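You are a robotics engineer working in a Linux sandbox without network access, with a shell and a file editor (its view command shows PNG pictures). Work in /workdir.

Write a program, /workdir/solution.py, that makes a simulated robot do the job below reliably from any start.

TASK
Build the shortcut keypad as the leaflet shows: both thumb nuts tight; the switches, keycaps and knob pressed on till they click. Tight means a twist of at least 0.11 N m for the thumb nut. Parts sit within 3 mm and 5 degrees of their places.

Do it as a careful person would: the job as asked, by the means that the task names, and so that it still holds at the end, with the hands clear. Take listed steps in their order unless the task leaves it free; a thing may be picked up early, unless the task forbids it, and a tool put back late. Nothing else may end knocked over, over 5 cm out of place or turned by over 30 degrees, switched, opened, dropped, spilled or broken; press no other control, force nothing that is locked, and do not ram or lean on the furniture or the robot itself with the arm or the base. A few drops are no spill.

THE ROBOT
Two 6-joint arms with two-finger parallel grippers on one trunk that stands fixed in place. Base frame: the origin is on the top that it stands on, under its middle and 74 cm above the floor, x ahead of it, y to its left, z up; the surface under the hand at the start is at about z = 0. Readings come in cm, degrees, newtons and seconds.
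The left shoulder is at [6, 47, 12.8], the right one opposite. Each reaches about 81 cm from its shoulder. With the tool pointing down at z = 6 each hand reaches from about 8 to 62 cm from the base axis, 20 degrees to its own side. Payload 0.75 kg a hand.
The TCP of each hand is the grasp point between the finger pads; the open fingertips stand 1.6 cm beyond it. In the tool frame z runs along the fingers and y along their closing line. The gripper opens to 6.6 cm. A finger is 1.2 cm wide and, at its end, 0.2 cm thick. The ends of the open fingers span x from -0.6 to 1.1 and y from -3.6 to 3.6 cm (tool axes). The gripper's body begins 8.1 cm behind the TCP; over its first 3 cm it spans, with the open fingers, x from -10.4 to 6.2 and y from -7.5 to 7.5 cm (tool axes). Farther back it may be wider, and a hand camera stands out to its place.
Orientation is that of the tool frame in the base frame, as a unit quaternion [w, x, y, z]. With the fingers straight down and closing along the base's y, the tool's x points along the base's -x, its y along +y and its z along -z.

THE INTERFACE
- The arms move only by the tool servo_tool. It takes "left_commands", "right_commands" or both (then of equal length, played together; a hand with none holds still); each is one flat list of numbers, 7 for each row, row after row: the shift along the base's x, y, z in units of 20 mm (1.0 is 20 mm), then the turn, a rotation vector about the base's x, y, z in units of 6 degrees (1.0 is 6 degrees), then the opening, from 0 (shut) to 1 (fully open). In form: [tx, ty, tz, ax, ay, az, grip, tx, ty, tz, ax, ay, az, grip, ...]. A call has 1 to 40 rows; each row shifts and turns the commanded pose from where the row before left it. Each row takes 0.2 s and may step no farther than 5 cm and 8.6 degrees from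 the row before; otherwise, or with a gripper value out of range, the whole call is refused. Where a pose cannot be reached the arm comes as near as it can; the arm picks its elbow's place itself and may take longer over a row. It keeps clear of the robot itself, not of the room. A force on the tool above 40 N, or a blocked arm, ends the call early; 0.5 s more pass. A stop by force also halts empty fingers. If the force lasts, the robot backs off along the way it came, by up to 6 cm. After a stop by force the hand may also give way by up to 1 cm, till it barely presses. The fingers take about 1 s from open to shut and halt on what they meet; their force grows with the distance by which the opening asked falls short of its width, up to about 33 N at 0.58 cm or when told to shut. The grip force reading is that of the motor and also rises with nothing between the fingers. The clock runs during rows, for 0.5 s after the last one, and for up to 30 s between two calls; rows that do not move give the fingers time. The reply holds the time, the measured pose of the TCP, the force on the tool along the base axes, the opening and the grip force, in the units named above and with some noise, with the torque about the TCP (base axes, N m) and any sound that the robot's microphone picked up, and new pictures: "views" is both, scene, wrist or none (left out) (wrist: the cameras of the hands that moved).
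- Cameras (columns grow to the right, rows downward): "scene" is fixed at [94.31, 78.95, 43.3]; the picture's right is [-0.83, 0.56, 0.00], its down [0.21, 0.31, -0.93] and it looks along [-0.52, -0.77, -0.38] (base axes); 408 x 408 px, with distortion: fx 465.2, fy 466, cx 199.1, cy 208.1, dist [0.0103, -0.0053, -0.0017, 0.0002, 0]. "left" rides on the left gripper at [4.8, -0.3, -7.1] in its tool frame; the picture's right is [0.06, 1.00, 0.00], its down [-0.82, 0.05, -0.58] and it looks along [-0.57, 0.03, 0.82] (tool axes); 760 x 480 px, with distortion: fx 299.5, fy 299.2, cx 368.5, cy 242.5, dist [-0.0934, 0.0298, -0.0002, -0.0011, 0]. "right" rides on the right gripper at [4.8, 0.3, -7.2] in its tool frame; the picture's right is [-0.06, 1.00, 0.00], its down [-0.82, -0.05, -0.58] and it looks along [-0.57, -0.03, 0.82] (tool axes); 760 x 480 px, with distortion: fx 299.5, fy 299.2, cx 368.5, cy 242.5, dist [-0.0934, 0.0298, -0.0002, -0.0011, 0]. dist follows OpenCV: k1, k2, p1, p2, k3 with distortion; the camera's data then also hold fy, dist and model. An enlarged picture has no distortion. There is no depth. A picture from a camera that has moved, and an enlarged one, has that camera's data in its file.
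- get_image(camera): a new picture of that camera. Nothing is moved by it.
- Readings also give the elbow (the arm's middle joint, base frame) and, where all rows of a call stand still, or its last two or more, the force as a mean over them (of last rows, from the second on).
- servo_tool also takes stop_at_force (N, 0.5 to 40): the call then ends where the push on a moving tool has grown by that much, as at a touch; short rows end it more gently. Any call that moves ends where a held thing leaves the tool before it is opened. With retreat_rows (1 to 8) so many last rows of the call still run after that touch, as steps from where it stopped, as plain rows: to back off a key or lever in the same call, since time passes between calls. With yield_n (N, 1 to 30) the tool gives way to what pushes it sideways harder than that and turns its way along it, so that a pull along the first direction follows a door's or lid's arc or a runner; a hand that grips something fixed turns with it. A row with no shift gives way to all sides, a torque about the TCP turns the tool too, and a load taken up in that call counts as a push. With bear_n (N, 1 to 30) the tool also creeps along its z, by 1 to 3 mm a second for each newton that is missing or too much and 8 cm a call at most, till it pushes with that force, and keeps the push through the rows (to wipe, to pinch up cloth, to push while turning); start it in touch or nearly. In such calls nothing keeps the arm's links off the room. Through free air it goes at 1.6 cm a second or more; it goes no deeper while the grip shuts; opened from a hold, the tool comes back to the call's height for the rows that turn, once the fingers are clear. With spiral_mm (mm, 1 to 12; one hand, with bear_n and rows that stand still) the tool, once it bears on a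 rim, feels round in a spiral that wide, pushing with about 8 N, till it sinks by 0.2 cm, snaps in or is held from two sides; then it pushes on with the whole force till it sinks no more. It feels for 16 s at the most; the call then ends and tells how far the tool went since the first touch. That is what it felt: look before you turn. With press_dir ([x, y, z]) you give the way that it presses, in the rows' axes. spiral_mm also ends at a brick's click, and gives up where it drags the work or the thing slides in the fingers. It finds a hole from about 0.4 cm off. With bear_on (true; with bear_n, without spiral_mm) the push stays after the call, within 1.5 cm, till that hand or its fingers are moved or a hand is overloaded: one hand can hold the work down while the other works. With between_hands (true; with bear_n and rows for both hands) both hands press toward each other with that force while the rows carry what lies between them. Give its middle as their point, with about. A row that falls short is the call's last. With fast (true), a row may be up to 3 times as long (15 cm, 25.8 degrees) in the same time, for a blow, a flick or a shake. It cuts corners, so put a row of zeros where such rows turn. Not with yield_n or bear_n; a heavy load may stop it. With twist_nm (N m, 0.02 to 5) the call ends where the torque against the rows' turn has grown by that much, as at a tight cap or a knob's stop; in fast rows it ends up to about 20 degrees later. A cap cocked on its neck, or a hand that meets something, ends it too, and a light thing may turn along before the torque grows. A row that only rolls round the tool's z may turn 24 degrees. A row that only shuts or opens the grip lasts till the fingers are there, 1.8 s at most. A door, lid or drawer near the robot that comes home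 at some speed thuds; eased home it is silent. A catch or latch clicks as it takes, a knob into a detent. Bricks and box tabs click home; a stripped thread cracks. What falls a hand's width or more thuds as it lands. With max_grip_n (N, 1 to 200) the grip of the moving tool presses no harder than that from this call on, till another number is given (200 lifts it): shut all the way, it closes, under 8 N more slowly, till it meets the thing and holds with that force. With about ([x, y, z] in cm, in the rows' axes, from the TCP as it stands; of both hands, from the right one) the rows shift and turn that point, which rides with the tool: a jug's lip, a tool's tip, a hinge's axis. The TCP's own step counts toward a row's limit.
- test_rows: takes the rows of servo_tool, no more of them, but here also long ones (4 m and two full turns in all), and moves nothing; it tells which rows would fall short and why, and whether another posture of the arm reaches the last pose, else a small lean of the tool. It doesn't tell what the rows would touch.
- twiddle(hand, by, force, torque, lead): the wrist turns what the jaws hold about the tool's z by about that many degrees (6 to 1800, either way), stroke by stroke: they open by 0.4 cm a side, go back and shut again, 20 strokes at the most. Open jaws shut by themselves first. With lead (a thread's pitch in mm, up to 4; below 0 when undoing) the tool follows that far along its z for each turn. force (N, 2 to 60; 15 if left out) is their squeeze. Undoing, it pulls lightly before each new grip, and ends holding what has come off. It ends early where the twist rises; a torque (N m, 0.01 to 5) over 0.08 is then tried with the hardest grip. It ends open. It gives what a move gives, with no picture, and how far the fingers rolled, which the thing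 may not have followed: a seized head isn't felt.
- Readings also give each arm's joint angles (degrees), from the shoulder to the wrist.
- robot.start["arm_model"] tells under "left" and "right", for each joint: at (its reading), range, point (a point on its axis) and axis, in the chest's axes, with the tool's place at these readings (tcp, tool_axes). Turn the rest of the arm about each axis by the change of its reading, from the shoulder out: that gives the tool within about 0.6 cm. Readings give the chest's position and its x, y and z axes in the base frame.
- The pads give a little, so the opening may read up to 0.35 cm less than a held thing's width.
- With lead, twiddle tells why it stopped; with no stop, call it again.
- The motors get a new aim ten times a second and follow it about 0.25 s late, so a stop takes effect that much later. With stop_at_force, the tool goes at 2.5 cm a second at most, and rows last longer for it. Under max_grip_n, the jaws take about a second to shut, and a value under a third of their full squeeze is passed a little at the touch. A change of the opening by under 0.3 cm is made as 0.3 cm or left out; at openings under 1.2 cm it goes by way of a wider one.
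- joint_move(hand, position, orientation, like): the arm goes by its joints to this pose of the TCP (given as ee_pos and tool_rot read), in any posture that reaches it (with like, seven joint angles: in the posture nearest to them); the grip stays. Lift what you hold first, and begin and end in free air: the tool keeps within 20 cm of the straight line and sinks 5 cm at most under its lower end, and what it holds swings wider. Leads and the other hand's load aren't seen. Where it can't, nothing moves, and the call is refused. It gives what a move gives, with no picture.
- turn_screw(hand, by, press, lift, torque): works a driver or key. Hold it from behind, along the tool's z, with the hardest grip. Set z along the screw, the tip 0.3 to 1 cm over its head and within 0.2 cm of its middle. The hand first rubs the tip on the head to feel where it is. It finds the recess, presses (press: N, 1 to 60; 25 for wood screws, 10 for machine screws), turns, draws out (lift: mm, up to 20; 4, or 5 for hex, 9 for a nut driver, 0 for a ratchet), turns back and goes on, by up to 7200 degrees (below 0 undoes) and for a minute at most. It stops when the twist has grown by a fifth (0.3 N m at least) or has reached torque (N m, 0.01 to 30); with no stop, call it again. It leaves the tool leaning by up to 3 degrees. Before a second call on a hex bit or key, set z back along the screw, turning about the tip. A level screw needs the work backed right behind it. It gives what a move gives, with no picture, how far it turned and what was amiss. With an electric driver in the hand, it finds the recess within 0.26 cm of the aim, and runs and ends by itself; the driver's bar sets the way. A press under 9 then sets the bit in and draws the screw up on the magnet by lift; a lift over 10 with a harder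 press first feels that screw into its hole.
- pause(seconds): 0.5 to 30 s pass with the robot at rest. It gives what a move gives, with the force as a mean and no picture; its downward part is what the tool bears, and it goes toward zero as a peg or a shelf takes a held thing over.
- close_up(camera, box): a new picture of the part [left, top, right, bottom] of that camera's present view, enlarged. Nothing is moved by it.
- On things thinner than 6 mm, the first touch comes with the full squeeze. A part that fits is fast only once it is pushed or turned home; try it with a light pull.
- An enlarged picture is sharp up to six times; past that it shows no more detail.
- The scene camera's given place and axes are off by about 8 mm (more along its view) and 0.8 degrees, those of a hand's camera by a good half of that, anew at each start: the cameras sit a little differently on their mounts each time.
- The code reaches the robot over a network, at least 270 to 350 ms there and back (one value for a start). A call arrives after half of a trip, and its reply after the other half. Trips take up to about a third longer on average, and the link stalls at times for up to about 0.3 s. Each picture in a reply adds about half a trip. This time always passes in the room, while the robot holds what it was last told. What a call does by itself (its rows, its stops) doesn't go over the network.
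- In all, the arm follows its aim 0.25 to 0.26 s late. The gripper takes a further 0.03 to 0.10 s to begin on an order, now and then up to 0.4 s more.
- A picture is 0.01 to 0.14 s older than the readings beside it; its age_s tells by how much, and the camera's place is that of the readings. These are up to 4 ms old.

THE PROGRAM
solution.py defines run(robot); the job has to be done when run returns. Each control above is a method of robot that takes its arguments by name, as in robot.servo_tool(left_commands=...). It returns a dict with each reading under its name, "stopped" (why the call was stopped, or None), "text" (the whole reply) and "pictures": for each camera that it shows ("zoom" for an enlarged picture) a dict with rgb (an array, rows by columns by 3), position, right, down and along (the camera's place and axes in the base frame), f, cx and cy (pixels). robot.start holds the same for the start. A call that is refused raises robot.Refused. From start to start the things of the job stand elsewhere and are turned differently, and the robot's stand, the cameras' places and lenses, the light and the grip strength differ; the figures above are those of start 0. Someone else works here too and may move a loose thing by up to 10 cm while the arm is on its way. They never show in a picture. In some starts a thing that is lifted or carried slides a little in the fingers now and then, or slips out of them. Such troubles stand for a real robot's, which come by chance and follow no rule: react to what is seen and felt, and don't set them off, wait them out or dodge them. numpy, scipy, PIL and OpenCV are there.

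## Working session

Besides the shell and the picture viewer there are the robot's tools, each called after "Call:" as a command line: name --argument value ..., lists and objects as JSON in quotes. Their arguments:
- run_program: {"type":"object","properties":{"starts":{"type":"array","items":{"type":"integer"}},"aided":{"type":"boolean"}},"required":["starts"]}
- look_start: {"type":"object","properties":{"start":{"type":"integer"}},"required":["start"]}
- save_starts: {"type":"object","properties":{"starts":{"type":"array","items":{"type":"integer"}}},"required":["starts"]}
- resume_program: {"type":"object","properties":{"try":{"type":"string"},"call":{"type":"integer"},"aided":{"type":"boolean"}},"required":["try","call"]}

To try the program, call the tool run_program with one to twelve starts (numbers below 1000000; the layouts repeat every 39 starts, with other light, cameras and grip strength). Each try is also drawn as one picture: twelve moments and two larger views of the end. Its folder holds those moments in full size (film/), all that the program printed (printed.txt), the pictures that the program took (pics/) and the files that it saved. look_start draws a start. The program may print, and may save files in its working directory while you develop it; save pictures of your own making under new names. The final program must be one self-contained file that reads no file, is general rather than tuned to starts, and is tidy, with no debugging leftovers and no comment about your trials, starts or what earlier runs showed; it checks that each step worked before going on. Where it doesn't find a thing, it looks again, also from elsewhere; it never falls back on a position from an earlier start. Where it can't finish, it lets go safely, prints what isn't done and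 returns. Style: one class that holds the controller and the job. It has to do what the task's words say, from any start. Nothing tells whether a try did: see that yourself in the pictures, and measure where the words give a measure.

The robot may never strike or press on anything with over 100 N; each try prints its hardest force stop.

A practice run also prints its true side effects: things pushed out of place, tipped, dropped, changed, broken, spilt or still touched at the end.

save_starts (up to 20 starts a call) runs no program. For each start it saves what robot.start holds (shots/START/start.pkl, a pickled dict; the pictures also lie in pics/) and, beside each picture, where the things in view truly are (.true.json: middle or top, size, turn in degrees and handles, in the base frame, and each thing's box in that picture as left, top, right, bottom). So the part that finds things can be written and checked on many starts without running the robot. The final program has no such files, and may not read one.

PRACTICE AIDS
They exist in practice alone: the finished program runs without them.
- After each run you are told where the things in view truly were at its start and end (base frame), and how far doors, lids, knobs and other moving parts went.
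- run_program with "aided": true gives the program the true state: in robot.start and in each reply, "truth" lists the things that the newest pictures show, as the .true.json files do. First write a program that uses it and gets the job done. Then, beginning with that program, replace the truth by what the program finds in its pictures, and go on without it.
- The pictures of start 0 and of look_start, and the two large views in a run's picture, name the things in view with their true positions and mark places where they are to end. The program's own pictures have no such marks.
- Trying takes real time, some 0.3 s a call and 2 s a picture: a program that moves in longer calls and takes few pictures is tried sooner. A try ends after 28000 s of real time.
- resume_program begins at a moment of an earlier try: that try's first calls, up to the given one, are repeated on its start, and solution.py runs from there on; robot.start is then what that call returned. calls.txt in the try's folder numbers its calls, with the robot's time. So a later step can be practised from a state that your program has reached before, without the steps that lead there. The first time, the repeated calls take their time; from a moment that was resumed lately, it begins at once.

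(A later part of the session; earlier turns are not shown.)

```bash
cd /workdir; grep -v '^   !' runs/007_start1/printed.txt | sed 's/  */ /g' | cut -c1-170
```

```text
stopped in row 1 (left hand): the force on the tool changed by as much as was asked; the commanded pose now lies on the row's line, as far along as the tool got
0 q [-35.9 1.1 121.3 -0.4 58.4 -36. ] e [ 0.02 0.08 -0.04 -0.02 0.03 -0.11] err [-0.02 -0.02 0.01 0. 0. 0. ] [1.5, -0.1, -1.2]
0 q [-35.9 1.1 121.3 -0.4 58.5 -36. ] e [ 0.02 0.08 -0.04 -0.02 -0.07 -0.11] err [-0.02 -0.02 0.02 0. 0. 0. ] [1.0, 0.2, -1.7]
yaw1 q [-35.9 1.1 121.3 -0.4 58.5 -36. ] e [ 0.03 0.08 -0.04 -0.02 -0.07 -0.31] err [-0.03 -0.02 0.02 -0. -0. -0.2 ] [0.9, -0.1, -1.2]
yaw1 q [-35.9 1.1 121.3 -0.4 58.5 -36. ] e [ 0.03 0.08 -0.04 -0.02 -0.07 -0.51] err [-0.04 -0.02 0.02 -0. -0. -0.4 ] [0.2, 0.0, -1.3]
yaw1 q [-35.9 1.1 121.3 -0.4 58.9 -36.5] e [ 0.03 0.08 -0.04 -0.03 -0.47 -0.2 ] err [-0.16 0.07 0.04 0.23 0.35 -0.26] [-3.2, 3.2, -1.5]
yaw1 q [-35.9 1.1 121.2 -0.4 58.9 -36.5] e [ 0.03 0.08 0.07 -0.03 -0.47 -0.4 ] err [-0.15 0.05 0.06 0.23 0.35 -0.46] [-3.8, 1.4, -1.2]
yaw1 q [-35.9 1.1 121.2 -0.4 58.9 -36.9] e [ 0.03 0.08 0.07 -0.03 -0.47 -0.19] err [-0.13 0.04 0.07 0.23 0.35 -0.31] [0.4, 1.1, -0.3]
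yaw1 q [-35.9 1.1 121.2 -0.4 58.9 -36.9] e [ 0.04 0.08 0.07 -0.04 -0.47 -0.39] err [-0.13 0.05 0.07 0.23 0.35 -0.51] [1.1, -1.4, -0.1]
yaw1 q [-35.9 1.1 121.2 -0.4 58.9 -37.3] e [ 0.04 0.08 0.07 -0.04 -0.48 -0.19] err [-0.13 0.06 0.07 0.23 0.23 -0.26] [0.1, 0.0, -0.7]
yaw-1 q [-35.9 1.1 121.2 -0.4 58.9 -37.3] e [ 0.04 0.08 0.07 -0.04 -0.47 0.01] err [-0.13 0.05 0.07 0.23 0.23 -0.06] [-0.5, -0.2, 0.6]
yaw-1 q [-35.9 1.1 121.2 -0.4 58.9 -37.1] e [ 0.03 0.08 0.07 -0.03 -0.47 0.01] err [-0.12 0.05 0.07 0.23 0.23 -0.08] [0.1, -0.3, 1.7]
yaw-1 q [-35.9 1.1 121.2 -0.4 58.9 -37.1] e [ 0.03 0.08 0.07 -0.03 -0.47 0.2 ] err [-0.12 0.05 0.07 0.23 0.23 0.12] [-0.7, -0.1, 0.0]
yaw-1 q [-35.9 1.1 121.2 -0.4 58.9 -37.1] e [ 0.03 0.08 0.06 -0.03 -0.47 0.4 ] err [-0.12 0.05 0.07 0.23 0.23 0.32] [0.3, 0.0, 0.1]
yaw-1 q [-35.9 1.1 121.2 -0.4 58.9 -36.9] e [ 0.03 0.08 0.06 -0.02 -0.47 0.39] err [-0.12 0.05 0.07 0.23 0.23 0.29] [2.0, -1.8, 0.9]
yaw-1 q [-35.9 1.1 121.2 -0.4 58.9 -36.7] e [ 0.03 0.08 0.06 -0.02 -0.47 0.39] err [-0.13 0.06 0.07 0.23 0.23 0.37] [1.7, -1.5, 1.4]
yaw-1 q [-35.9 1.1 121.3 -0.4 58.9 -36.4] e [ 0.02 0.08 -0.04 -0.02 -0.47 0.29] err [-0.13 0.06 0.06 0.23 0.23 0.23] [-0.2, 0.1, -0.3]
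yaw3 q [-35.9 1.1 121.2 -0.4 58.9 -38.7] e [ 0.05 0.07 0.08 -0.07 -0.49 -0.36] err [-0.13 0.06 0.07 0.24 0.23 -0.37] [0.1, -0.9, -0.2]
yaw0 q [-35.9 1.1 121.2 -0.4 58.9 -38.8] e [ 0.05 0.07 0.08 -0.07 -0.49 -0.26] err [-0.12 0.06 0.07 0.24 0.23 -0.37] [0.3, 0.6, -0.3]
yaw0 q [-35.9 1.1 121.2 -0.4 58.9 -38.8] e [ 0.05 0.07 0.08 -0.07 -0.49 -0.26] err [-0.12 0.05 0.07 0.24 0.23 -0.37] [0.4, 1.1, 0.2]
yaw-3 q [-35.6 1.1 121.2 -0.7 58.9 -35.9] e [-0.28 0.08 0.06 0.28 -0.47 -0.21] err [-0.08 0.1 0.06 0.11 0.34 0.11] [-0.3, -0.7, 1.3]
yaw0 q [-35.6 1.1 121.2 -0.6 58.9 -35.9] e [-0.28 0.08 0.06 0.18 -0.47 -0.21] err [-0.06 0.12 0.07 0. 0.23 0.12] [0.7, 0.8, 0.1]
yaw0 q [-35.6 1.1 121.2 -0.6 58.9 -35.9] e [-0.28 0.08 0.06 0.18 -0.47 -0.21] err [-0.06 0.12 0.07 0. 0.23 0.12] [-1.0, 0.8, -0.4]
lat1 q [-35.7 1.1 121.2 -0.6 58.9 -35.9] e [-0.3 0.08 0.06 0.42 -0.47 -0.46] err [-0.07 0.09 0.07 -0.16 0.35 0. ] [-0.6, 0.7, -0.4]
lat1 q [-35.7 1.1 121.2 -0.5 58.9 -35.9] e [-0.43 0.08 0.06 0.55 -0.47 -0.71] err [-0.08 0.06 0.08 -0.32 0.46 0. ] [-1.2, 0.7, -0.4]
lat1 q [-36.1 1.1 121.2 -0. 58.9 -36.5] e [-0.15 0.08 0.06 0.28 -0.47 -0.36] err [-0.09 0.03 0.09 -0.03 0.36 -0.12] [-0.5, 1.6, -0.4]
lat1 q [-36.2 1.1 121.2 0.1 58.9 -36.5] e [-0.18 0.08 0.06 0.41 -0.47 -0.61] err [-0.09 0.03 0.1 -0.19 0.36 -0.12] [-0.4, 2.0, -0.6]
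lat1 q [-36.6 1.1 121.2 0.6 58.9 -37.3] e [ 0.1 0.08 0.06 0.15 -0.46 -0.06] err [-0.11 -0.02 0.11 0.11 0.13 -0.01] [0.0, 0.8, 1.2]
lat1 q [-36.6 1.1 121.2 0.6 58.9 -37.3] e [-0.03 0.08 0.06 0.38 -0.46 -0.31] err [-0.11 -0.02 0.1 -0.05 0.25 -0.01] [1.0, -0.6, 0.0]
lat1 q [-36.6 1.1 121.2 0.6 58.9 -37.3] e [-0.15 0.09 0.06 0.61 -0.46 -0.56] err [-0.11 -0.01 0.1 -0.21 0.37 -0.01] [0.9, 0.3, -1.2]
lat-1 q [-36.6 1.1 121.2 0.6 58.9 -37.3] e [-0.03 0.08 0.06 0.38 -0.46 -0.31] err [-0.12 -0.01 0.1 -0.05 0.25 -0.01] [1.2, -0.5, -0.5]
lat-1 q [-36.6 1.1 121.2 0.6 58.9 -37.3] e [ 0.1 0.08 0.06 0.15 -0.46 -0.06] err [-0.12 -0.01 0.1 0.11 0.13 -0.01] [-1.0, 0.1, -0.9]
lat-1 q [-36.6 1.1 121.2 0.6 58.9 -37.3] e [ 0.22 0.08 0.06 -0.09 -0.47 0.19] err [-0.12 -0.02 0.1 0.27 0.02 -0.01] [-0.6, 0.6, -0.4]
lat-1 q [-36.4 1.1 121.2 0.3 58.9 -36.9] e [ 0.15 0.08 0.06 -0.02 -0.47 0.04] err [-0.12 -0.02 0.1 0.2 0.13 -0.12] [0.4, -0.5, 0.7]
lat-1 q [-36.4 1.1 121.2 0.3 58.9 -36.9] e [ 0.27 0.08 0.06 -0.25 -0.47 0.29] err [-0.11 -0.02 0.11 0.36 0.01 -0.12] [0.4, -0.3, 0.7]
lat-1 q [-36.2 1.1 121.2 -0. 58.9 -36.6] e [ 0.2 0.08 0.06 -0.18 -0.47 0.24] err [-0.1 -0.04 0.09 0.3 0.01 -0. ] [-0.9, -0.9, 0.0]
lat-1 q [-35.9 1.1 121.2 -0.3 58.9 -36. ] e [ 0.02 0.08 0.06 -0.12 -0.47 -0.11] err [-0.06 0.04 0.11 0.23 0.12 -0.12] [0.9, -0.5, 0.6]
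lat3 q [-37.3 1. 121.2 2.5 58.8 -39. ] e [-0.45 0.22 0.05 0.57 -0.29 -0.86] err [ 0. 0.1 0.13 -0.36 0.29 -0.02] [1.4, -0.8, -1.2]
lat0 q [-37.3 1. 121.2 2.6 58.8 -39. ] e [-0.45 0.22 0.05 0.47 -0.29 -0.86] err [ 0. 0.1 0.14 -0.24 0.29 -0.13] [1.1, 0.2, 0.1]
lat0 q [-37.3 1. 121.2 2.6 58.8 -39. ] e [-0.45 0.22 0.05 0.47 -0.29 -0.86] err [ 0. 0.1 0.14 -0.24 0.29 -0.13] [0.7, -0.4, -0.4]
lat-3 q [-36. 1.1 121.2 -0.1 58.9 -36.1] e [ 0.12 0.08 0.06 -0.32 -0.47 -0.01] err [-0.04 0.07 0.13 0.34 0. -0.23] [-0.5, -0.2, -1.7]
lat0 q [-35.7 1.1 121.2 -0.6 58.9 -35.6] e [-0.18 0.08 0.06 0.18 -0.47 -0.51] err [-0.05 0.06 0.13 0.11 0.34 -0.23] [1.1, -1.0, 0.0]
lat0 q [-35.7 1.1 121.2 -0.6 58.9 -35.6] e [-0.18 0.08 0.06 0.18 -0.47 -0.51] err [-0.04 0.06 0.14 0.11 0.34 -0.23] [0.4, -1.3, -0.7]
pitch1 q [-35.7 1. 121.2 -0.6 58.9 -35.6] e [-0.18 0.3 -0.08 0.19 -0.24 -0.52] err [-0.04 0.06 0.14 -0.01 0.18 -0.23] [1.7, -2.0, 0.8]
pitch1 q [-35.7 1. 121.2 -0.6 59.1 -35.6] e [-0.18 0.42 -0.23 0.19 -0.21 -0.52] err [-0.11 0.12 0.14 -0.12 0.02 -0.23] [-2.4, 3.0, -1.0]
pitch1 q [-35.7 1. 121.2 -0.6 59.2 -35.6] e [-0.18 0.54 -0.38 0.19 -0.08 -0.52] err [-0.11 0.12 0.15 -0.24 -0.14 -0.23] [-2.6, 2.2, -1.6]
pitch1 q [-35.7 1. 121.1 -0.6 59.3 -35.6] e [-0.18 0.66 -0.42 0.19 0.05 -0.53] err [-0.13 0.13 0.16 -0.25 -0.19 -0.23] [-7.2, 4.5, -2.7]
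pitch1 q [-35.7 1.1 121.1 -0.5 59.3 -35.6] e [-0.18 0.68 -0.57 0.09 0.27 -0.53] err [-0.11 0.11 0.18 -0.37 -0.35 -0.23] [-3.8, 3.8, -1.4]
pitch1 q [-35.7 1.2 120.8 -0.5 60. -35.6] e [-0.18 0.69 -0.42 0.09 -0.2 -0.53] err [-0.18 0.17 0.22 -0.14 0.07 -0.23] [-7.1, 5.7, -1.7]
pitch1 q [-35.9 1.2 120.7 -0.5 60.1 -35.7] e [ 0.02 0.81 -0.46 0.1 -0.07 -0.43] err [-0.21 0.09 0.21 -0.26 -0.1 -0.23] [-6.1, 4.5, -2.0]
pitch-1 q [-35.9 1.2 120.7 -0.5 60.1 -35.7] e [ 0.02 0.69 -0.32 0.09 -0.3 -0.43] err [-0.19 0.07 0.23 -0.14 0.07 -0.23] [-6.0, 4.1, -1.9]
pitch-1 q [-35.9 1.3 120.6 -0.5 60.1 -35.7] e [ 0.02 0.48 -0.07 0.09 -0.53 -0.43] err [-0.18 0.05 0.25 -0.02 0.11 -0.23] [-5.4, 4.2, -1.9]
pitch-1 q [-35.9 1.3 120.6 -0.6 60. -35.7] e [ 0.02 0.36 0.08 0.19 -0.65 -0.43] err [-0.12 0.02 0.27 -0.02 0.16 -0.23] [0.1, 0.4, 1.7]
pitch-1 q [-35.9 1.3 120.6 -0.5 60. -35.7] e [ 0.02 0.24 0.22 0.09 -0.88 -0.42] err [-0.13 0.02 0.26 0.1 0.32 -0.23] [-1.1, -0.7, 1.2]
pitch-1 q [-35.9 1.3 120.7 -0.5 59.3 -35.7] e [ 0.02 0.12 0.27 0.09 -0.41 -0.42] err [ 0.02 -0.07 0.2 -0.12 -0.09 -0.23] [4.6, -2.5, 3.1]
pitch-1 q [-35.9 1.3 120.8 -0.5 59.2 -35.7] e [ 0.02 -0. 0.32 0.09 -0.54 -0.42] err [ 0.01 -0.06 0.17 -0.01 0.07 -0.23] [3.5, -3.2, 3.8]
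pitch-1 q [-35.9 1.3 120.8 -0.5 59.2 -35.7] e [ 0.02 -0.12 0.46 0.08 -0.77 -0.41] err [-0.01 -0.05 0.16 0.11 0.23 -0.34] [4.2, -2.9, 2.0]
pitch3 q [-35.9 2. 120. -0.6 61.6 -35.7] e [ 0.02 0.98 -0.93 0.21 0.23 -0.46] err [-0.35 0.16 0.18 -0.3 -0.24 -0.35] [-7.2, 4.8, -1.6]
pitch0 q [-35.9 2. 119.9 -0.6 61.8 -35.7] e [ 0.02 0.98 -0.83 0.21 0.03 -0.46] err [-0.36 0.16 0.21 -0.18 -0.12 -0.35] [-6.4, 4.0, -0.2]
pitch0 q [-35.9 2. 119.8 -0.6 61.9 -35.7] e [ 0.02 0.98 -0.73 0.21 -0.07 -0.46] err [-0.34 0.16 0.23 -0.18 -0.12 -0.35] [-6.7, 4.4, -1.8]
pitch-3 q [-35.8 2. 120.7 -0.7 59.4 -35.6] e [-0.08 -0.82 0.56 0.28 -0.97 -0.51] err [-0.05 -0.01 -0.23 0.57 1.03 -0.23] [7.3, -4.8, 0.2]
pitch0 q [-35.8 1.9 120.9 -0.5 59. -35.7] e [-0.08 -0.72 0.36 0.08 -0.57 -0.41] err [-0.05 0.02 -0.26 0.45 0.8 -0.23] [7.9, -3.9, -0.6]
pitch0 q [-35.8 1.9 121. -0.5 59. -35.7] e [-0.08 -0.72 0.26 0.08 -0.57 -0.41] err [-0.06 0.03 -0.26 0.45 0.8 -0.23] [6.8, -3.6, -1.0]
plat1 q [-35.8 1.9 121. -0.5 59. -35.7] e [-0. -0.72 0.26 0.08 -0.57 -0.34] err [-0.1 0.01 -0.26 0.45 0.8 -0.23] [6.8, -3.2, -0.5]
plat1 q [-35.8 1.8 121. -0.5 59. -35.7] e [ 0.07 -0.62 0.26 0.09 -0.57 -0.27] err [-0.16 -0.04 -0.25 0.45 0.8 -0.23] [5.6, -2.5, -1.1]
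plat1 q [-35.8 1.8 121. -0.5 59. -35.7] e [ 0.14 -0.62 0.26 0.09 -0.56 -0.2 ] err [-0.18 -0.07 -0.25 0.45 0.8 -0.23] [4.5, -4.8, -2.5]
plat1 q [-35.8 1.8 121.1 -0.5 59. -35.7] e [ 0.21 -0.62 0.16 0.09 -0.56 -0.13] err [-0.2 -0.09 -0.24 0.45 0.8 -0.23] [4.7, -3.3, -1.2]
plat1 q [-35.8 1.8 121.1 -0.5 59. -35.7] e [ 0.28 -0.62 0.16 0.09 -0.56 -0.06] err [-0.23 -0.11 -0.24 0.45 0.8 -0.23] [3.9, -3.4, -2.2]
plat1 q [-35.8 1.7 121.1 -0.5 59. -35.7] e [ 0.35 -0.52 0.16 0.09 -0.56 0.01] err [-0.25 -0.12 -0.24 0.45 0.8 -0.23] [4.5, -4.2, -0.6]
plat1 q [-35.7 1.7 121.1 -0.5 58.9 -35.7] e [ 0.33 -0.52 0.16 0.09 -0.46 0.08] err [-0.27 -0.11 -0.24 0.45 0.8 -0.12] [2.3, -3.2, -0.9]
plat1 q [-35.6 1.7 121.1 -0.5 58.9 -35.6] e [ 0.3 -0.51 0.16 0.09 -0.46 0.06] err [-0.22 -0.09 -0.22 0.45 0.69 -0.12] [2.4, -2.5, -2.3]
plat1 q [-35.5 1.7 121.1 -0.5 58.9 -35.5] e [ 0.27 -0.51 0.15 0.09 -0.46 0.03] err [-0.21 -0.09 -0.21 0.45 0.69 -0.12] [2.3, -1.6, -0.6]
plat1 q [-35.3 1.7 121.1 -0.5 58.9 -35.3] e [ 0.14 -0.51 0.15 0.1 -0.46 -0.1 ] err [-0.15 0.01 -0.2 0.34 0.69 -0.12] [2.4, -1.3, -1.8]
plat-1 q [-35.3 1.7 121.1 -0.5 58.9 -35.3] e [ 0.07 -0.51 0.15 0.09 -0.46 -0.17] err [-0.12 0.04 -0.19 0.34 0.69 -0.12] [1.6, -2.3, -1.8]
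plat-1 q [-35.3 1.6 121.1 -0.5 58.9 -35.3] e [-0. -0.41 0.16 0.09 -0.46 -0.24] err [-0.1 0.07 -0.19 0.34 0.69 -0.12] [4.0, -2.0, -1.3]
plat-1 q [-35.3 1.6 121.1 -0.5 58.9 -35.3] e [-0.07 -0.42 0.16 0.09 -0.46 -0.32] err [-0.08 0.09 -0.18 0.34 0.69 -0.12] [3.7, -2.0, -2.1]
plat-1 q [-35.5 1.6 121.2 -0.5 58.9 -35.4] e [ 0.05 -0.42 0.06 0.09 -0.46 -0.29] err [-0.12 0.03 -0.19 0.34 0.57 -0.23] [3.7, -1.8, 0.1]
plat-1 q [-35.5 1.6 121.2 -0.5 58.9 -35.4] e [-0.02 -0.42 0.06 0.09 -0.46 -0.36] err [-0.11 0.06 -0.19 0.34 0.57 -0.23] [3.7, -2.9, -1.1]
plat-1 q [-35.5 1.6 121.2 -0.5 58.9 -35.4] e [-0.09 -0.42 0.06 0.09 -0.46 -0.43] err [-0.09 0.09 -0.19 0.34 0.57 -0.23] [2.9, -1.2, -0.2]
plat-1 q [-35.5 1.6 121.2 -0.5 58.8 -35.4] e [-0.16 -0.42 0.06 0.09 -0.36 -0.5 ] err [-0.08 0.11 -0.19 0.34 0.57 -0.23] [4.1, -2.0, -0.6]
plat-1 q [-35.5 1.5 121.2 -0.5 58.8 -35.4] e [-0.23 -0.32 0.06 0.09 -0.37 -0.57] err [-0.06 0.15 -0.19 0.34 0.57 -0.23] [3.8, -1.9, -0.7]
plat-1 q [-35.7 1.5 121.2 -0.5 58.8 -35.6] e [-0.1 -0.32 0.06 0.08 -0.37 -0.44] err [-0.12 0.09 -0.16 0.34 0.57 -0.23] [2.8, -1.9, -0.7]
plat-1 q [-35.8 1.5 121.3 -0.5 58.8 -35.6] e [-0.08 -0.32 -0.04 0.08 -0.37 -0.51] err [-0.11 0.11 -0.16 0.34 0.57 -0.23] [3.2, -1.8, -0.7]
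prad1 q [-35.8 1.5 121.3 -0.5 58.8 -35.6] e [-0.08 -0.25 -0.12 0.08 -0.35 -0.51] err [-0.14 0.13 -0.16 0.34 0.57 -0.23] [2.0, -2.1, -0.7]
prad1 q [-35.8 1.5 121.3 -0.5 58.8 -35.7] e [-0.08 -0.18 -0.21 0.08 -0.33 -0.41] err [-0.18 0.15 -0.16 0.34 0.46 -0.23] [2.7, -2.1, -0.1]
prad1 q [-35.8 1.5 121.3 -0.5 58.8 -35.7] e [-0.08 -0.12 -0.29 0.08 -0.31 -0.42] err [-0.22 0.17 -0.15 0.34 0.46 -0.23] [0.8, -0.2, -0.8]
prad1 q [-35.8 1.5 121.3 -0.5 58.8 -35.7] e [-0.08 -0.05 -0.38 0.08 -0.3 -0.42] err [-0.24 0.18 -0.14 0.23 0.46 -0.23] [1.2, 0.4, -1.9]
prad1 q [-35.8 1.5 121.2 -0.5 58.8 -35.7] e [-0.08 0.02 -0.36 0.08 -0.28 -0.42] err [-0.26 0.19 -0.13 0.23 0.46 -0.23] [-2.3, 2.8, -2.2]
prad1 q [-35.8 1.5 121.2 -0.5 58.8 -35.7] e [-0.08 0.08 -0.45 0.08 -0.26 -0.42] err [-0.24 0.17 -0.11 0.23 0.35 -0.23] [-4.8, 2.9, -2.4]
prad1 q [-35.8 1.5 121.1 -0.5 58.8 -35.7] e [-0.08 0.15 -0.43 0.08 -0.24 -0.42] err [-0.24 0.17 -0.08 0.23 0.35 -0.23] [-4.3, 2.8, -2.4]
prad1 q [-35.8 1.5 121. -0.5 58.8 -35.7] e [-0.08 0.22 -0.42 0.08 -0.22 -0.42] err [-0.25 0.19 -0.05 0.11 0.23 -0.23] [-3.6, 3.3, -2.6]
prad1 q [-35.8 1.5 121. -0.5 58.8 -35.7] e [-0.08 0.29 -0.5 0.08 -0.21 -0.42] err [-0.26 0.19 -0.03 0.11 0.23 -0.23] [-4.6, 3.1, -2.6]
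prad1 q [-35.8 1.5 120.9 -0.5 58.8 -35.7] e [-0.08 0.35 -0.49 0.08 -0.19 -0.42] err [-0.26 0.2 0. 0.11 0.23 -0.23] [-4.0, 3.8, -1.9]
prad-1 q [-35.8 1.5 120.9 -0.5 58.8 -35.7] e [-0.08 0.29 -0.4 0.08 -0.21 -0.42] err [-0.21 0.17 0.02 0.11 0.23 -0.23] [-5.2, 2.8, -2.3]
prad-1 q [-35.8 1.5 120.8 -0.5 58.8 -35.7] e [-0.08 0.22 -0.22 0.08 -0.22 -0.42] err [-0.17 0.14 0.04 0.11 0.23 -0.23] [-1.3, 2.4, -1.8]
prad-1 q [-35.8 1.5 120.8 -0.5 58.8 -35.7] e [-0.08 0.15 -0.13 0.08 -0.24 -0.42] err [-0.12 0.09 0.05 0.11 0.23 -0.23] [-2.0, 1.8, -0.2]
prad-1 q [-35.8 1.5 120.8 -0.5 58.8 -35.7] e [-0.08 0.08 -0.05 0.08 -0.26 -0.42] err [-0.07 0.06 0.06 0.11 0.23 -0.23] [-2.4, 1.8, -0.2]
prad-1 q [-35.8 1.5 120.8 -0.5 58.8 -35.7] e [-0.08 0.02 0.04 0.08 -0.28 -0.42] err [-0.03 0.03 0.06 0.11 0.12 -0.23] [-1.1, 0.4, -0.1]
prad-1 q [-35.8 1.5 120.7 -0.5 58.8 -35.7] e [-0.08 -0.05 0.22 0.08 -0.3 -0.42] err [ 0.04 0.01 0.07 0.11 0.12 -0.23] [-0.5, 0.6, -0.2]
prad-1 q [-35.8 1.5 120.7 -0.5 58.8 -35.7] e [-0.08 -0.12 0.31 0.08 -0.31 -0.42] err [ 0.07 -0.01 0.07 0.11 0.12 -0.23] [0.8, -0.9, 0.9]
prad-1 q [-35.8 1.5 120.8 -0.5 58.8 -35.7] e [-0.08 -0.18 0.29 0.08 -0.33 -0.41] err [ 0.1 -0.03 0.07 0.11 0.12 -0.23] [1.8, -1.4, -0.2]
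prad-1 q [-35.8 1.5 120.8 -0.5 58.8 -35.7] e [-0.08 -0.25 0.38 0.08 -0.35 -0.41] err [ 0.13 -0.05 0.07 0.11 0.12 -0.23] [0.5, -0.3, -1.0]
prad-1 q [-35.8 1.5 120.8 -0.5 58.8 -35.7] e [-0.08 -0.32 0.46 0.08 -0.37 -0.41] err [ 0.15 -0.07 0.07 0.11 0.12 -0.23] [3.1, -3.0, -1.0]
sh-2 q [-35.8 0.2 120.8 -0.6 58.8 -35.6] e [-0.08 -1.02 0.46 0.18 -0.37 -0.51] err [ 0.05 -0.04 -0.32 0.49 0.81 -0.23] [4.8, -4.6, -2.0]
sh0 q [-35.8 0.1 120.8 -0.6 58.8 -35.6] e [-0.08 -0.92 0.46 0.18 -0.37 -0.51] err [ 0.04 -0.04 -0.28 0.37 0.7 -0.23] [4.5, -4.6, -1.9]
sh2 q [-35.8 0.4 120.8 -0.6 58.9 -35.6] e [-0.08 0.78 0.46 0.18 -0.47 -0.51] err [ 0.16 -0.13 0.64 -0.57 -0.57 -0.23] [-0.7, -0.5, 1.8]
sh0 q [-35.8 0.5 120.9 -0.6 58.9 -35.6] e [-0.08 0.68 0.36 0.18 -0.47 -0.51] err [ 0.13 -0.11 0.58 -0.57 -0.46 -0.23] [-0.6, 0.2, 2.7]
sh-2 q [-35.9 0.1 120.9 -0.5 58.9 -35.8] e [ 0.02 -0.92 0.36 0.08 -0.47 -0.31] err [-0.05 -0.03 -0.32 0.6 0.81 -0.23] [6.1, -3.4, -3.4]
sh0 q [-35.9 0. 120.9 -0.5 58.9 -35.8] e [ 0.02 -0.82 0.36 0.08 -0.47 -0.31] err [-0.06 -0.03 -0.3 0.6 0.81 -0.23] [6.1, -2.6, -3.4]
sh2 q [-35.9 0. 121. -0.4 58.9 -35.9] e [ 0.02 1.18 0.26 -0.02 -0.47 -0.21] err [ 0.07 -0.11 0.79 -0.57 -0.8 -0.23] [2.6, -1.3, 3.1]
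sh0 q [-35.9 0.1 121.1 -0.4 58.9 -35.9] e [ 0.02 1.08 0.16 -0.02 -0.47 -0.21] err [ 0.05 -0.09 0.72 -0.57 -0.69 -0.23] [0.9, 0.0, 2.2]
el-1 q [-35.9 0.2 121.1 -0.5 58.9 -35.9] e [ 0.02 0.98 -0.84 0.08 -0.47 -0.21] err [-0.46 0.28 0.24 0.13 0.23 -0.23] [-6.7, 4.5, -0.2]
el0 q [-35.9 0.2 121. -0.4 58.9 -35.9] e [ 0.02 0.98 -0.74 -0.02 -0.47 -0.21] err [-0.43 0.26 0.26 0.02 0.12 -0.23] [-5.9, 3.5, -0.8]
el1 q [-35.9 0.3 121. -0.4 58.9 -35.9] e [ 0.02 0.88 0.26 -0.02 -0.47 -0.21] err [ 0.1 -0.11 0.67 -0.46 -0.57 -0.23] [-0.2, -0.5, 3.2]
el0 q [-35.9 0.3 121. -0.4 58.9 -35.9] e [ 0.02 0.88 0.26 -0.02 -0.47 -0.21] err [ 0.08 -0.1 0.64 -0.46 -0.57 -0.23] [0.7, 0.6, 2.5]
el-1 q [-35.9 0.4 120.7 -0.4 58.9 -35.9] e [ 0.02 0.78 -0.44 -0.02 -0.47 -0.21] err [-0.29 0.16 0.27 0.02 0.12 -0.23] [-7.1, 4.9, -0.8]
el0 q [-35.9 0.4 120.6 -0.4 58.9 -35.9] e [ 0.02 0.78 -0.34 -0.02 -0.47 -0.21] err [-0.25 0.13 0.3 0.02 0.01 -0.23] [-6.5, 5.0, 0.0]
el1 q [-35.9 0.4 121. -0.4 58.7 -35.9] e [ 0.02 0.78 0.26 -0.02 -0.27 -0.21] err [ 0.1 -0.09 0.53 -0.46 -0.57 -0.23] [1.2, -1.2, 5.0]
el0 q [-35.9 0.4 121.1 -0.4 58.7 -35.9] e [ 0.02 0.78 0.16 -0.02 -0.27 -0.21] err [ 0.08 -0.07 0.51 -0.46 -0.57 -0.23] [0.3, 0.3, 4.0]
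```

```bash
cd /workdir; ls; ls src dev; wc -l src/*
```

```text
__pycache__
dev
pics
runs
shots
solution.py
src
start0
dev:
ba.py
core0.py
eng.py
errA.pkl
grid.py
k1.py
k2.py
k3.py
k4.py
kin.py
lay.py
lay2.py
lib.py
m.png
m0.png
m1.png
m2.png
m3.png
mk.sh
mont.py
plan1.py
t1.py
t2.py
t3.py
t4.py
t5.py
t6.py
t7.py
t8.py
top.py
truth.py

src:
a_geometry.py
b_shapes.py
c_vision.py
d_control.py
dev_hooks.py
x1.py
x2.py
  116 src/a_geometry.py
   98 src/b_shapes.py
  181 src/c_vision.py
  205 src/d_control.py
   38 src/dev_hooks.py
   35 src/x1.py
   21 src/x2.py
  694 total
```

```bash
cd /workdir; cat src/a_geometry.py src/b_shapes.py
```

```text
"""Builds the shortcut keypad with two arms, finding every part by fitting its shape to the hand cameras' pictures.

Lengths are in cm. A pose is a 4 x 4 matrix. A part's frame lies in the middle of its underside, with z up and,
for the long parts, x toward the knob's end.
"""
from types import SimpleNamespace as Record

import cv2
import numpy as np
from numpy.linalg import inv, norm
from scipy.spatial import ConvexHull
from scipy.spatial.transform import Rotation

UP = np.array([0, 0, 1.0])
DOWN = np.diag([-1.0, 1, -1])


# ---------------------------------------------------------------- poses

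def turn(vector):
    """The rotation matrix of a rotation vector."""
    return cv2.Rodrigues(np.asarray(vector, float))[0]


def turn_of(rotation):
    return Rotation.from_matrix(rotation).as_rotvec()


def pose(position=(0, 0, 0), rotation=None):
    matrix = np.eye(4)
    matrix[:3, 3] = position
    if rotation is not None:
        matrix[:3, :3] = rotation
    return matrix


def flat(x=0.0, y=0.0, z=0.0, yaw=0.0):
    return pose((x, y, z), turn(UP * np.radians(yaw)))


def yaw_of(frame):
    return np.degrees(np.arctan2(frame[1, 0] - frame[0, 1], frame[0, 0] + frame[1, 1]))


def lean_of(frame):
    return np.degrees(np.arccos(np.clip(abs(frame[2, 2]), 0, 1)))


def raised(frame, height):
    return pose(UP * height) @ frame


def carry(frame, points):
    return np.asarray(points, float) @ frame[:3, :3].T + frame[:3, 3]


def between(first, second):
    """Shift and turn from one pose to another, in the first one's axes."""
    change = inv(first) @ second
    return np.r_[change[:3, 3], turn_of(change[:3, :3])]


def stepped(frame, change):
    return frame @ pose(change[:3], turn(change[3:]))


def wrap(angle, period=360):
    return (angle + period / 2) % period - period / 2


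def righting(axis):
    """The smallest rotation vector that stands an axis upright."""
    across = np.cross(axis, UP)
    return across * np.arctan2(norm(across), axis[2]) / (norm(across) + 1e-12)


def facing(yaw, tilt=0.0):
    """A tool pointing down whose camera looks toward yaw; a positive tilt swings the wrist that way too."""
    return turn(UP * np.radians(yaw)) @ turn((0, np.radians(tilt), 0)) @ DOWN


# ---------------------------------------------------------------- the arm

UPPER_ARM, FOREARM, HAND_LENGTH = np.array([5.955, 0, 30]), 30.0, 19.97
FULL_OPENING = 6.6
ROLL_LIMIT = 166


def chain(shoulder, joints):
    """The tool's pose and the Jacobian at these joint angles."""
    links = (UP * 0, UPPER_ARM, UP * FOREARM, UP * 0, UP * 0, UP * HAND_LENGTH)
    rotation, point, points, axes = np.eye(3), shoulder, [], []
    for axis, angle, link in zip(np.eye(3)[[2, 1, 1, 2, 1, 2]], joints, links):
        points.append(point)
        axes.append(rotation @ axis)
        rotation = rotation @ turn(axis * angle)
        point = point + rotation @ link
    return pose(point, rotation), np.vstack([np.cross(axes, point - np.array(points)).T, np.transpose(axes)])


def arm_angles(wrist):
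    """Waist, shoulder and elbow angles for wrist positions measured from the shoulder."""
    upper, crook = norm(UPPER_ARM), np.arctan2(UPPER_ARM[0], UPPER_ARM[2])
    x, y, z = np.moveaxis(wrist, -1, 0)
    bend = np.arccos(np.clip((x * x + y * y + z * z - upper ** 2 - FOREARM ** 2) / (2 * upper * FOREARM), -1, 0.995))
    rise = np.arctan2(np.hypot(x, y), z) - np.arctan2(FOREARM * np.sin(bend), upper + FOREARM * np.cos(bend))
    return np.arctan2(y, x), rise - crook, bend + crook


def joints_for(shoulder, tool):
    waist, rise, bend = arm_angles(tool[:3, 3] - HAND_LENGTH * tool[:3, 2] - shoulder)
    rest = (turn(UP * waist) @ turn((0, rise + bend, 0))).T @ tool[:3, :3]
    return np.array([waist, rise, bend, np.arctan2(rest[1, 2], rest[0, 2]), np.arccos(rest[2, 2]),
                     np.arctan2(rest[2, 1], -rest[2, 0])])


# ---------------------------------------------------------------- shapes: lists of convex solids and flat marks

def oblong(length, width, z, x=0.0, y=0.0):
    return np.array([(x + a * length / 2, y + b * width / 2, z) for a, b in ((1, 1), (-1, 1), (-1, -1), (1, -1))])


def circle(diameter, z, x=0.0, y=0.0, sides=24):
    angle = (np.arange(sides) + 0.5) * 2 * np.pi / sides
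    return np.c_[x + diameter / 2 * np.cos(angle), y + diameter / 2 * np.sin(angle), np.full(sides, float(z))]


def rounded(length, width, radius, z):
    corner = circle(2 * radius, z, sides=16)
    return corner + np.sign(corner) * (length / 2 - radius, width / 2 - radius, 0)


def solid(paint, *rings, creases=False, hollow=False, silent=False):
    """The hull of some rings. Each edge holds its ends, its two faces' normals and a point on its inner side."""
    points = np.vstack(rings)
    hull = ConvexHull(points)
    normals = hull.equations[:, :3]
    edges = [(*points[np.delete(corners, k)], normals[i], normals[j], points.mean(0))
             for i, (corners, neighbours) in enumerate(zip(hull.simplices, hull.neighbors))
             for k, j in enumerate(neighbours) if i < j and normals[i] @ normals[j] < 0.9999]
    return Record(paint=paint, planes=np.unique(hull.equations.round(5), axis=0), points=points, creases=creases,
                  hollow=hollow, edges=np.array(edges)[:0 if silent else None])


def block(paint, xs, ys, zs, **options):
    return solid(paint, [(x, y, z) for x in xs for y in ys for z in zs], **options)


def mark(paint, ring, hole=False, creases=False):
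    middle = ring.mean(0)
    edges = [(a, b, UP, UP * creases, a + b - middle if hole else middle) for a, b in zip(ring, np.roll(ring, -1, 0))]
    return Record(paint=paint, planes=None, points=ring, creases=creases, edges=np.array(edges))


STUDS = ((8.6, 0.5), (-8.6, 0.5))
KEYS = dict(red=-5.4, yellow=-3.0, green=-0.6, blue=1.8)
DIAL = 5.08
STUD_TOP, PLATE_TOP, TRAY_FLOOR = 3.15, 2.2, 0.45


def case_shape():
    pieces = [block('purple', (-10.19, 10.19), (-2.69, 2.69), (0.12, 0.32))]
    for x, y in STUDS:
        end = np.sign(x)
        pieces += [block('purple', (end * 9.81, end * 10.19), (-2.69, 2.69), (0.12, 1.7), creases=True),
                   block('purple', (end * 5.57, end * 5.84), (-1.14, 1.14), (0.32, 0.84), creases=True),
                   solid('purple', circle(1.4, 0.32, x, y, 12), circle(1.4, 1.53, x, y, 12)),
                   solid('grey', *(circle(d, z, x, y, 12) for d, z in ((0.6, 1.53), (0.6, 2.93), (0.35, STUD_TOP))))]
        for side in (-1, 1):
            pieces += [block('purple', (end * 1.62, end * 9.81), (side * 2.31, side * 2.69), (0.12, 1.7), creases=True),
                       block('purple', (end * 3.63, end * 5.57), (side * 0.87, side * 1.14), (0.32, 0.84), creases=True)]
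    return pieces


def board_shape():
    return [block('green', (-9.58, 9.58), (-2.13, 2.13), (0, 0.15)),
            *(mark('green', circle(0.67, 0.15, x, y, 12), hole=True) for x, y in STUDS),
            *(mark('green', circle(0.27, 0.15, x, 0, 8), hole=True) for x in KEYS.values()),
            solid('grey', oblong(1.12, 1.12, 0.15, DIAL), oblong(1.12, 1.12, 0.95, DIAL)),
            solid('grey', circle(0.6, 0.95, DIAL, 0, 12), circle(0.6, 1.78, DIAL, 0, 12))]


def plate_shape():
    return [block('white', (-10.2, 10.2), (-2.7, 2.7), (0, 0.5), silent=True), mark('white', oblong(20.4, 5.4, 0.5)),
            *(mark('white', oblong(1.42, 1.42, 0.5, x), hole=True) for x in (*KEYS.values(), DIAL)),
            *(mark('white', circle(0.66, 0.5, x, y, 12), hole=True) for x, y in STUDS)]


def finger_shape(side):
    """One finger about its inner face: the blade that shows as an outline, and the knuckle that only hides things."""
    blade = np.vstack([oblong(1.0, 0.175, 1.6, 0.333, 0.08), oblong(4.96, 2.61, -5.4, -0.29, 2.025)])
    knuckle = [(x, y, z) for x in (-3, 2.3) for y, z in ((1.3, -1.2), (4, -2), (5, -7), (1.3, -7))]
    return [solid('dark', blade * (1, side, 1)), solid('dark', np.multiply(knuckle, (1, side, 1)), silent=True)]


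FINGERS = {side: finger_shape(side) for side in (-1, 1)}
FINGERTIP, PAD_MIDDLE = 1.6, 0.33
SHAPES = dict(
    case=case_shape(), board=board_shape(), plate=plate_shape(),
    weight=[solid('brass', oblong(11, 1.6, 0), oblong(11, 1.6, 0.85), oblong(10.7, 1.3, 1.0))],
    tray=[solid('grey', rounded(23.4, 21.4, 1.27, 0), rounded(24, 22, 1.27, 1.16), hollow=True)],
    nut=[solid('dark', circle(2.44, 0), circle(2.44, 1.27))],
    knob=[solid('orange', circle(2.38, 0), circle(2.38, 1.59), circle(2.06, 1.7))],
    switch=[solid('dark', oblong(1.35, 1.35, 0), oblong(1.35, 1.35, 0.5)),
            solid('dark', oblong(1.558, 1.558, 0.5), oblong(1.558, 1.558, 0.834), oblong(1.243, 1.243, 1.105), creases=True),
            mark('red', oblong(0.72, 0.72, 1.13)), block('red', (-0.2, 0.2), (-0.2, 0.2), (1.1, 1.5), silent=True)],
    **{colour: [solid(colour, oblong(1.766, 1.766, 0), oblong(1.766, 1.766, 0.79), oblong(1.446, 1.446, 1.172), creases=True)]
       for colour in KEYS})


def jaws(tool, opening):
    return [(shape, tool @ flat(0, side * opening / 2)) for side, shape in FINGERS.items()]
```

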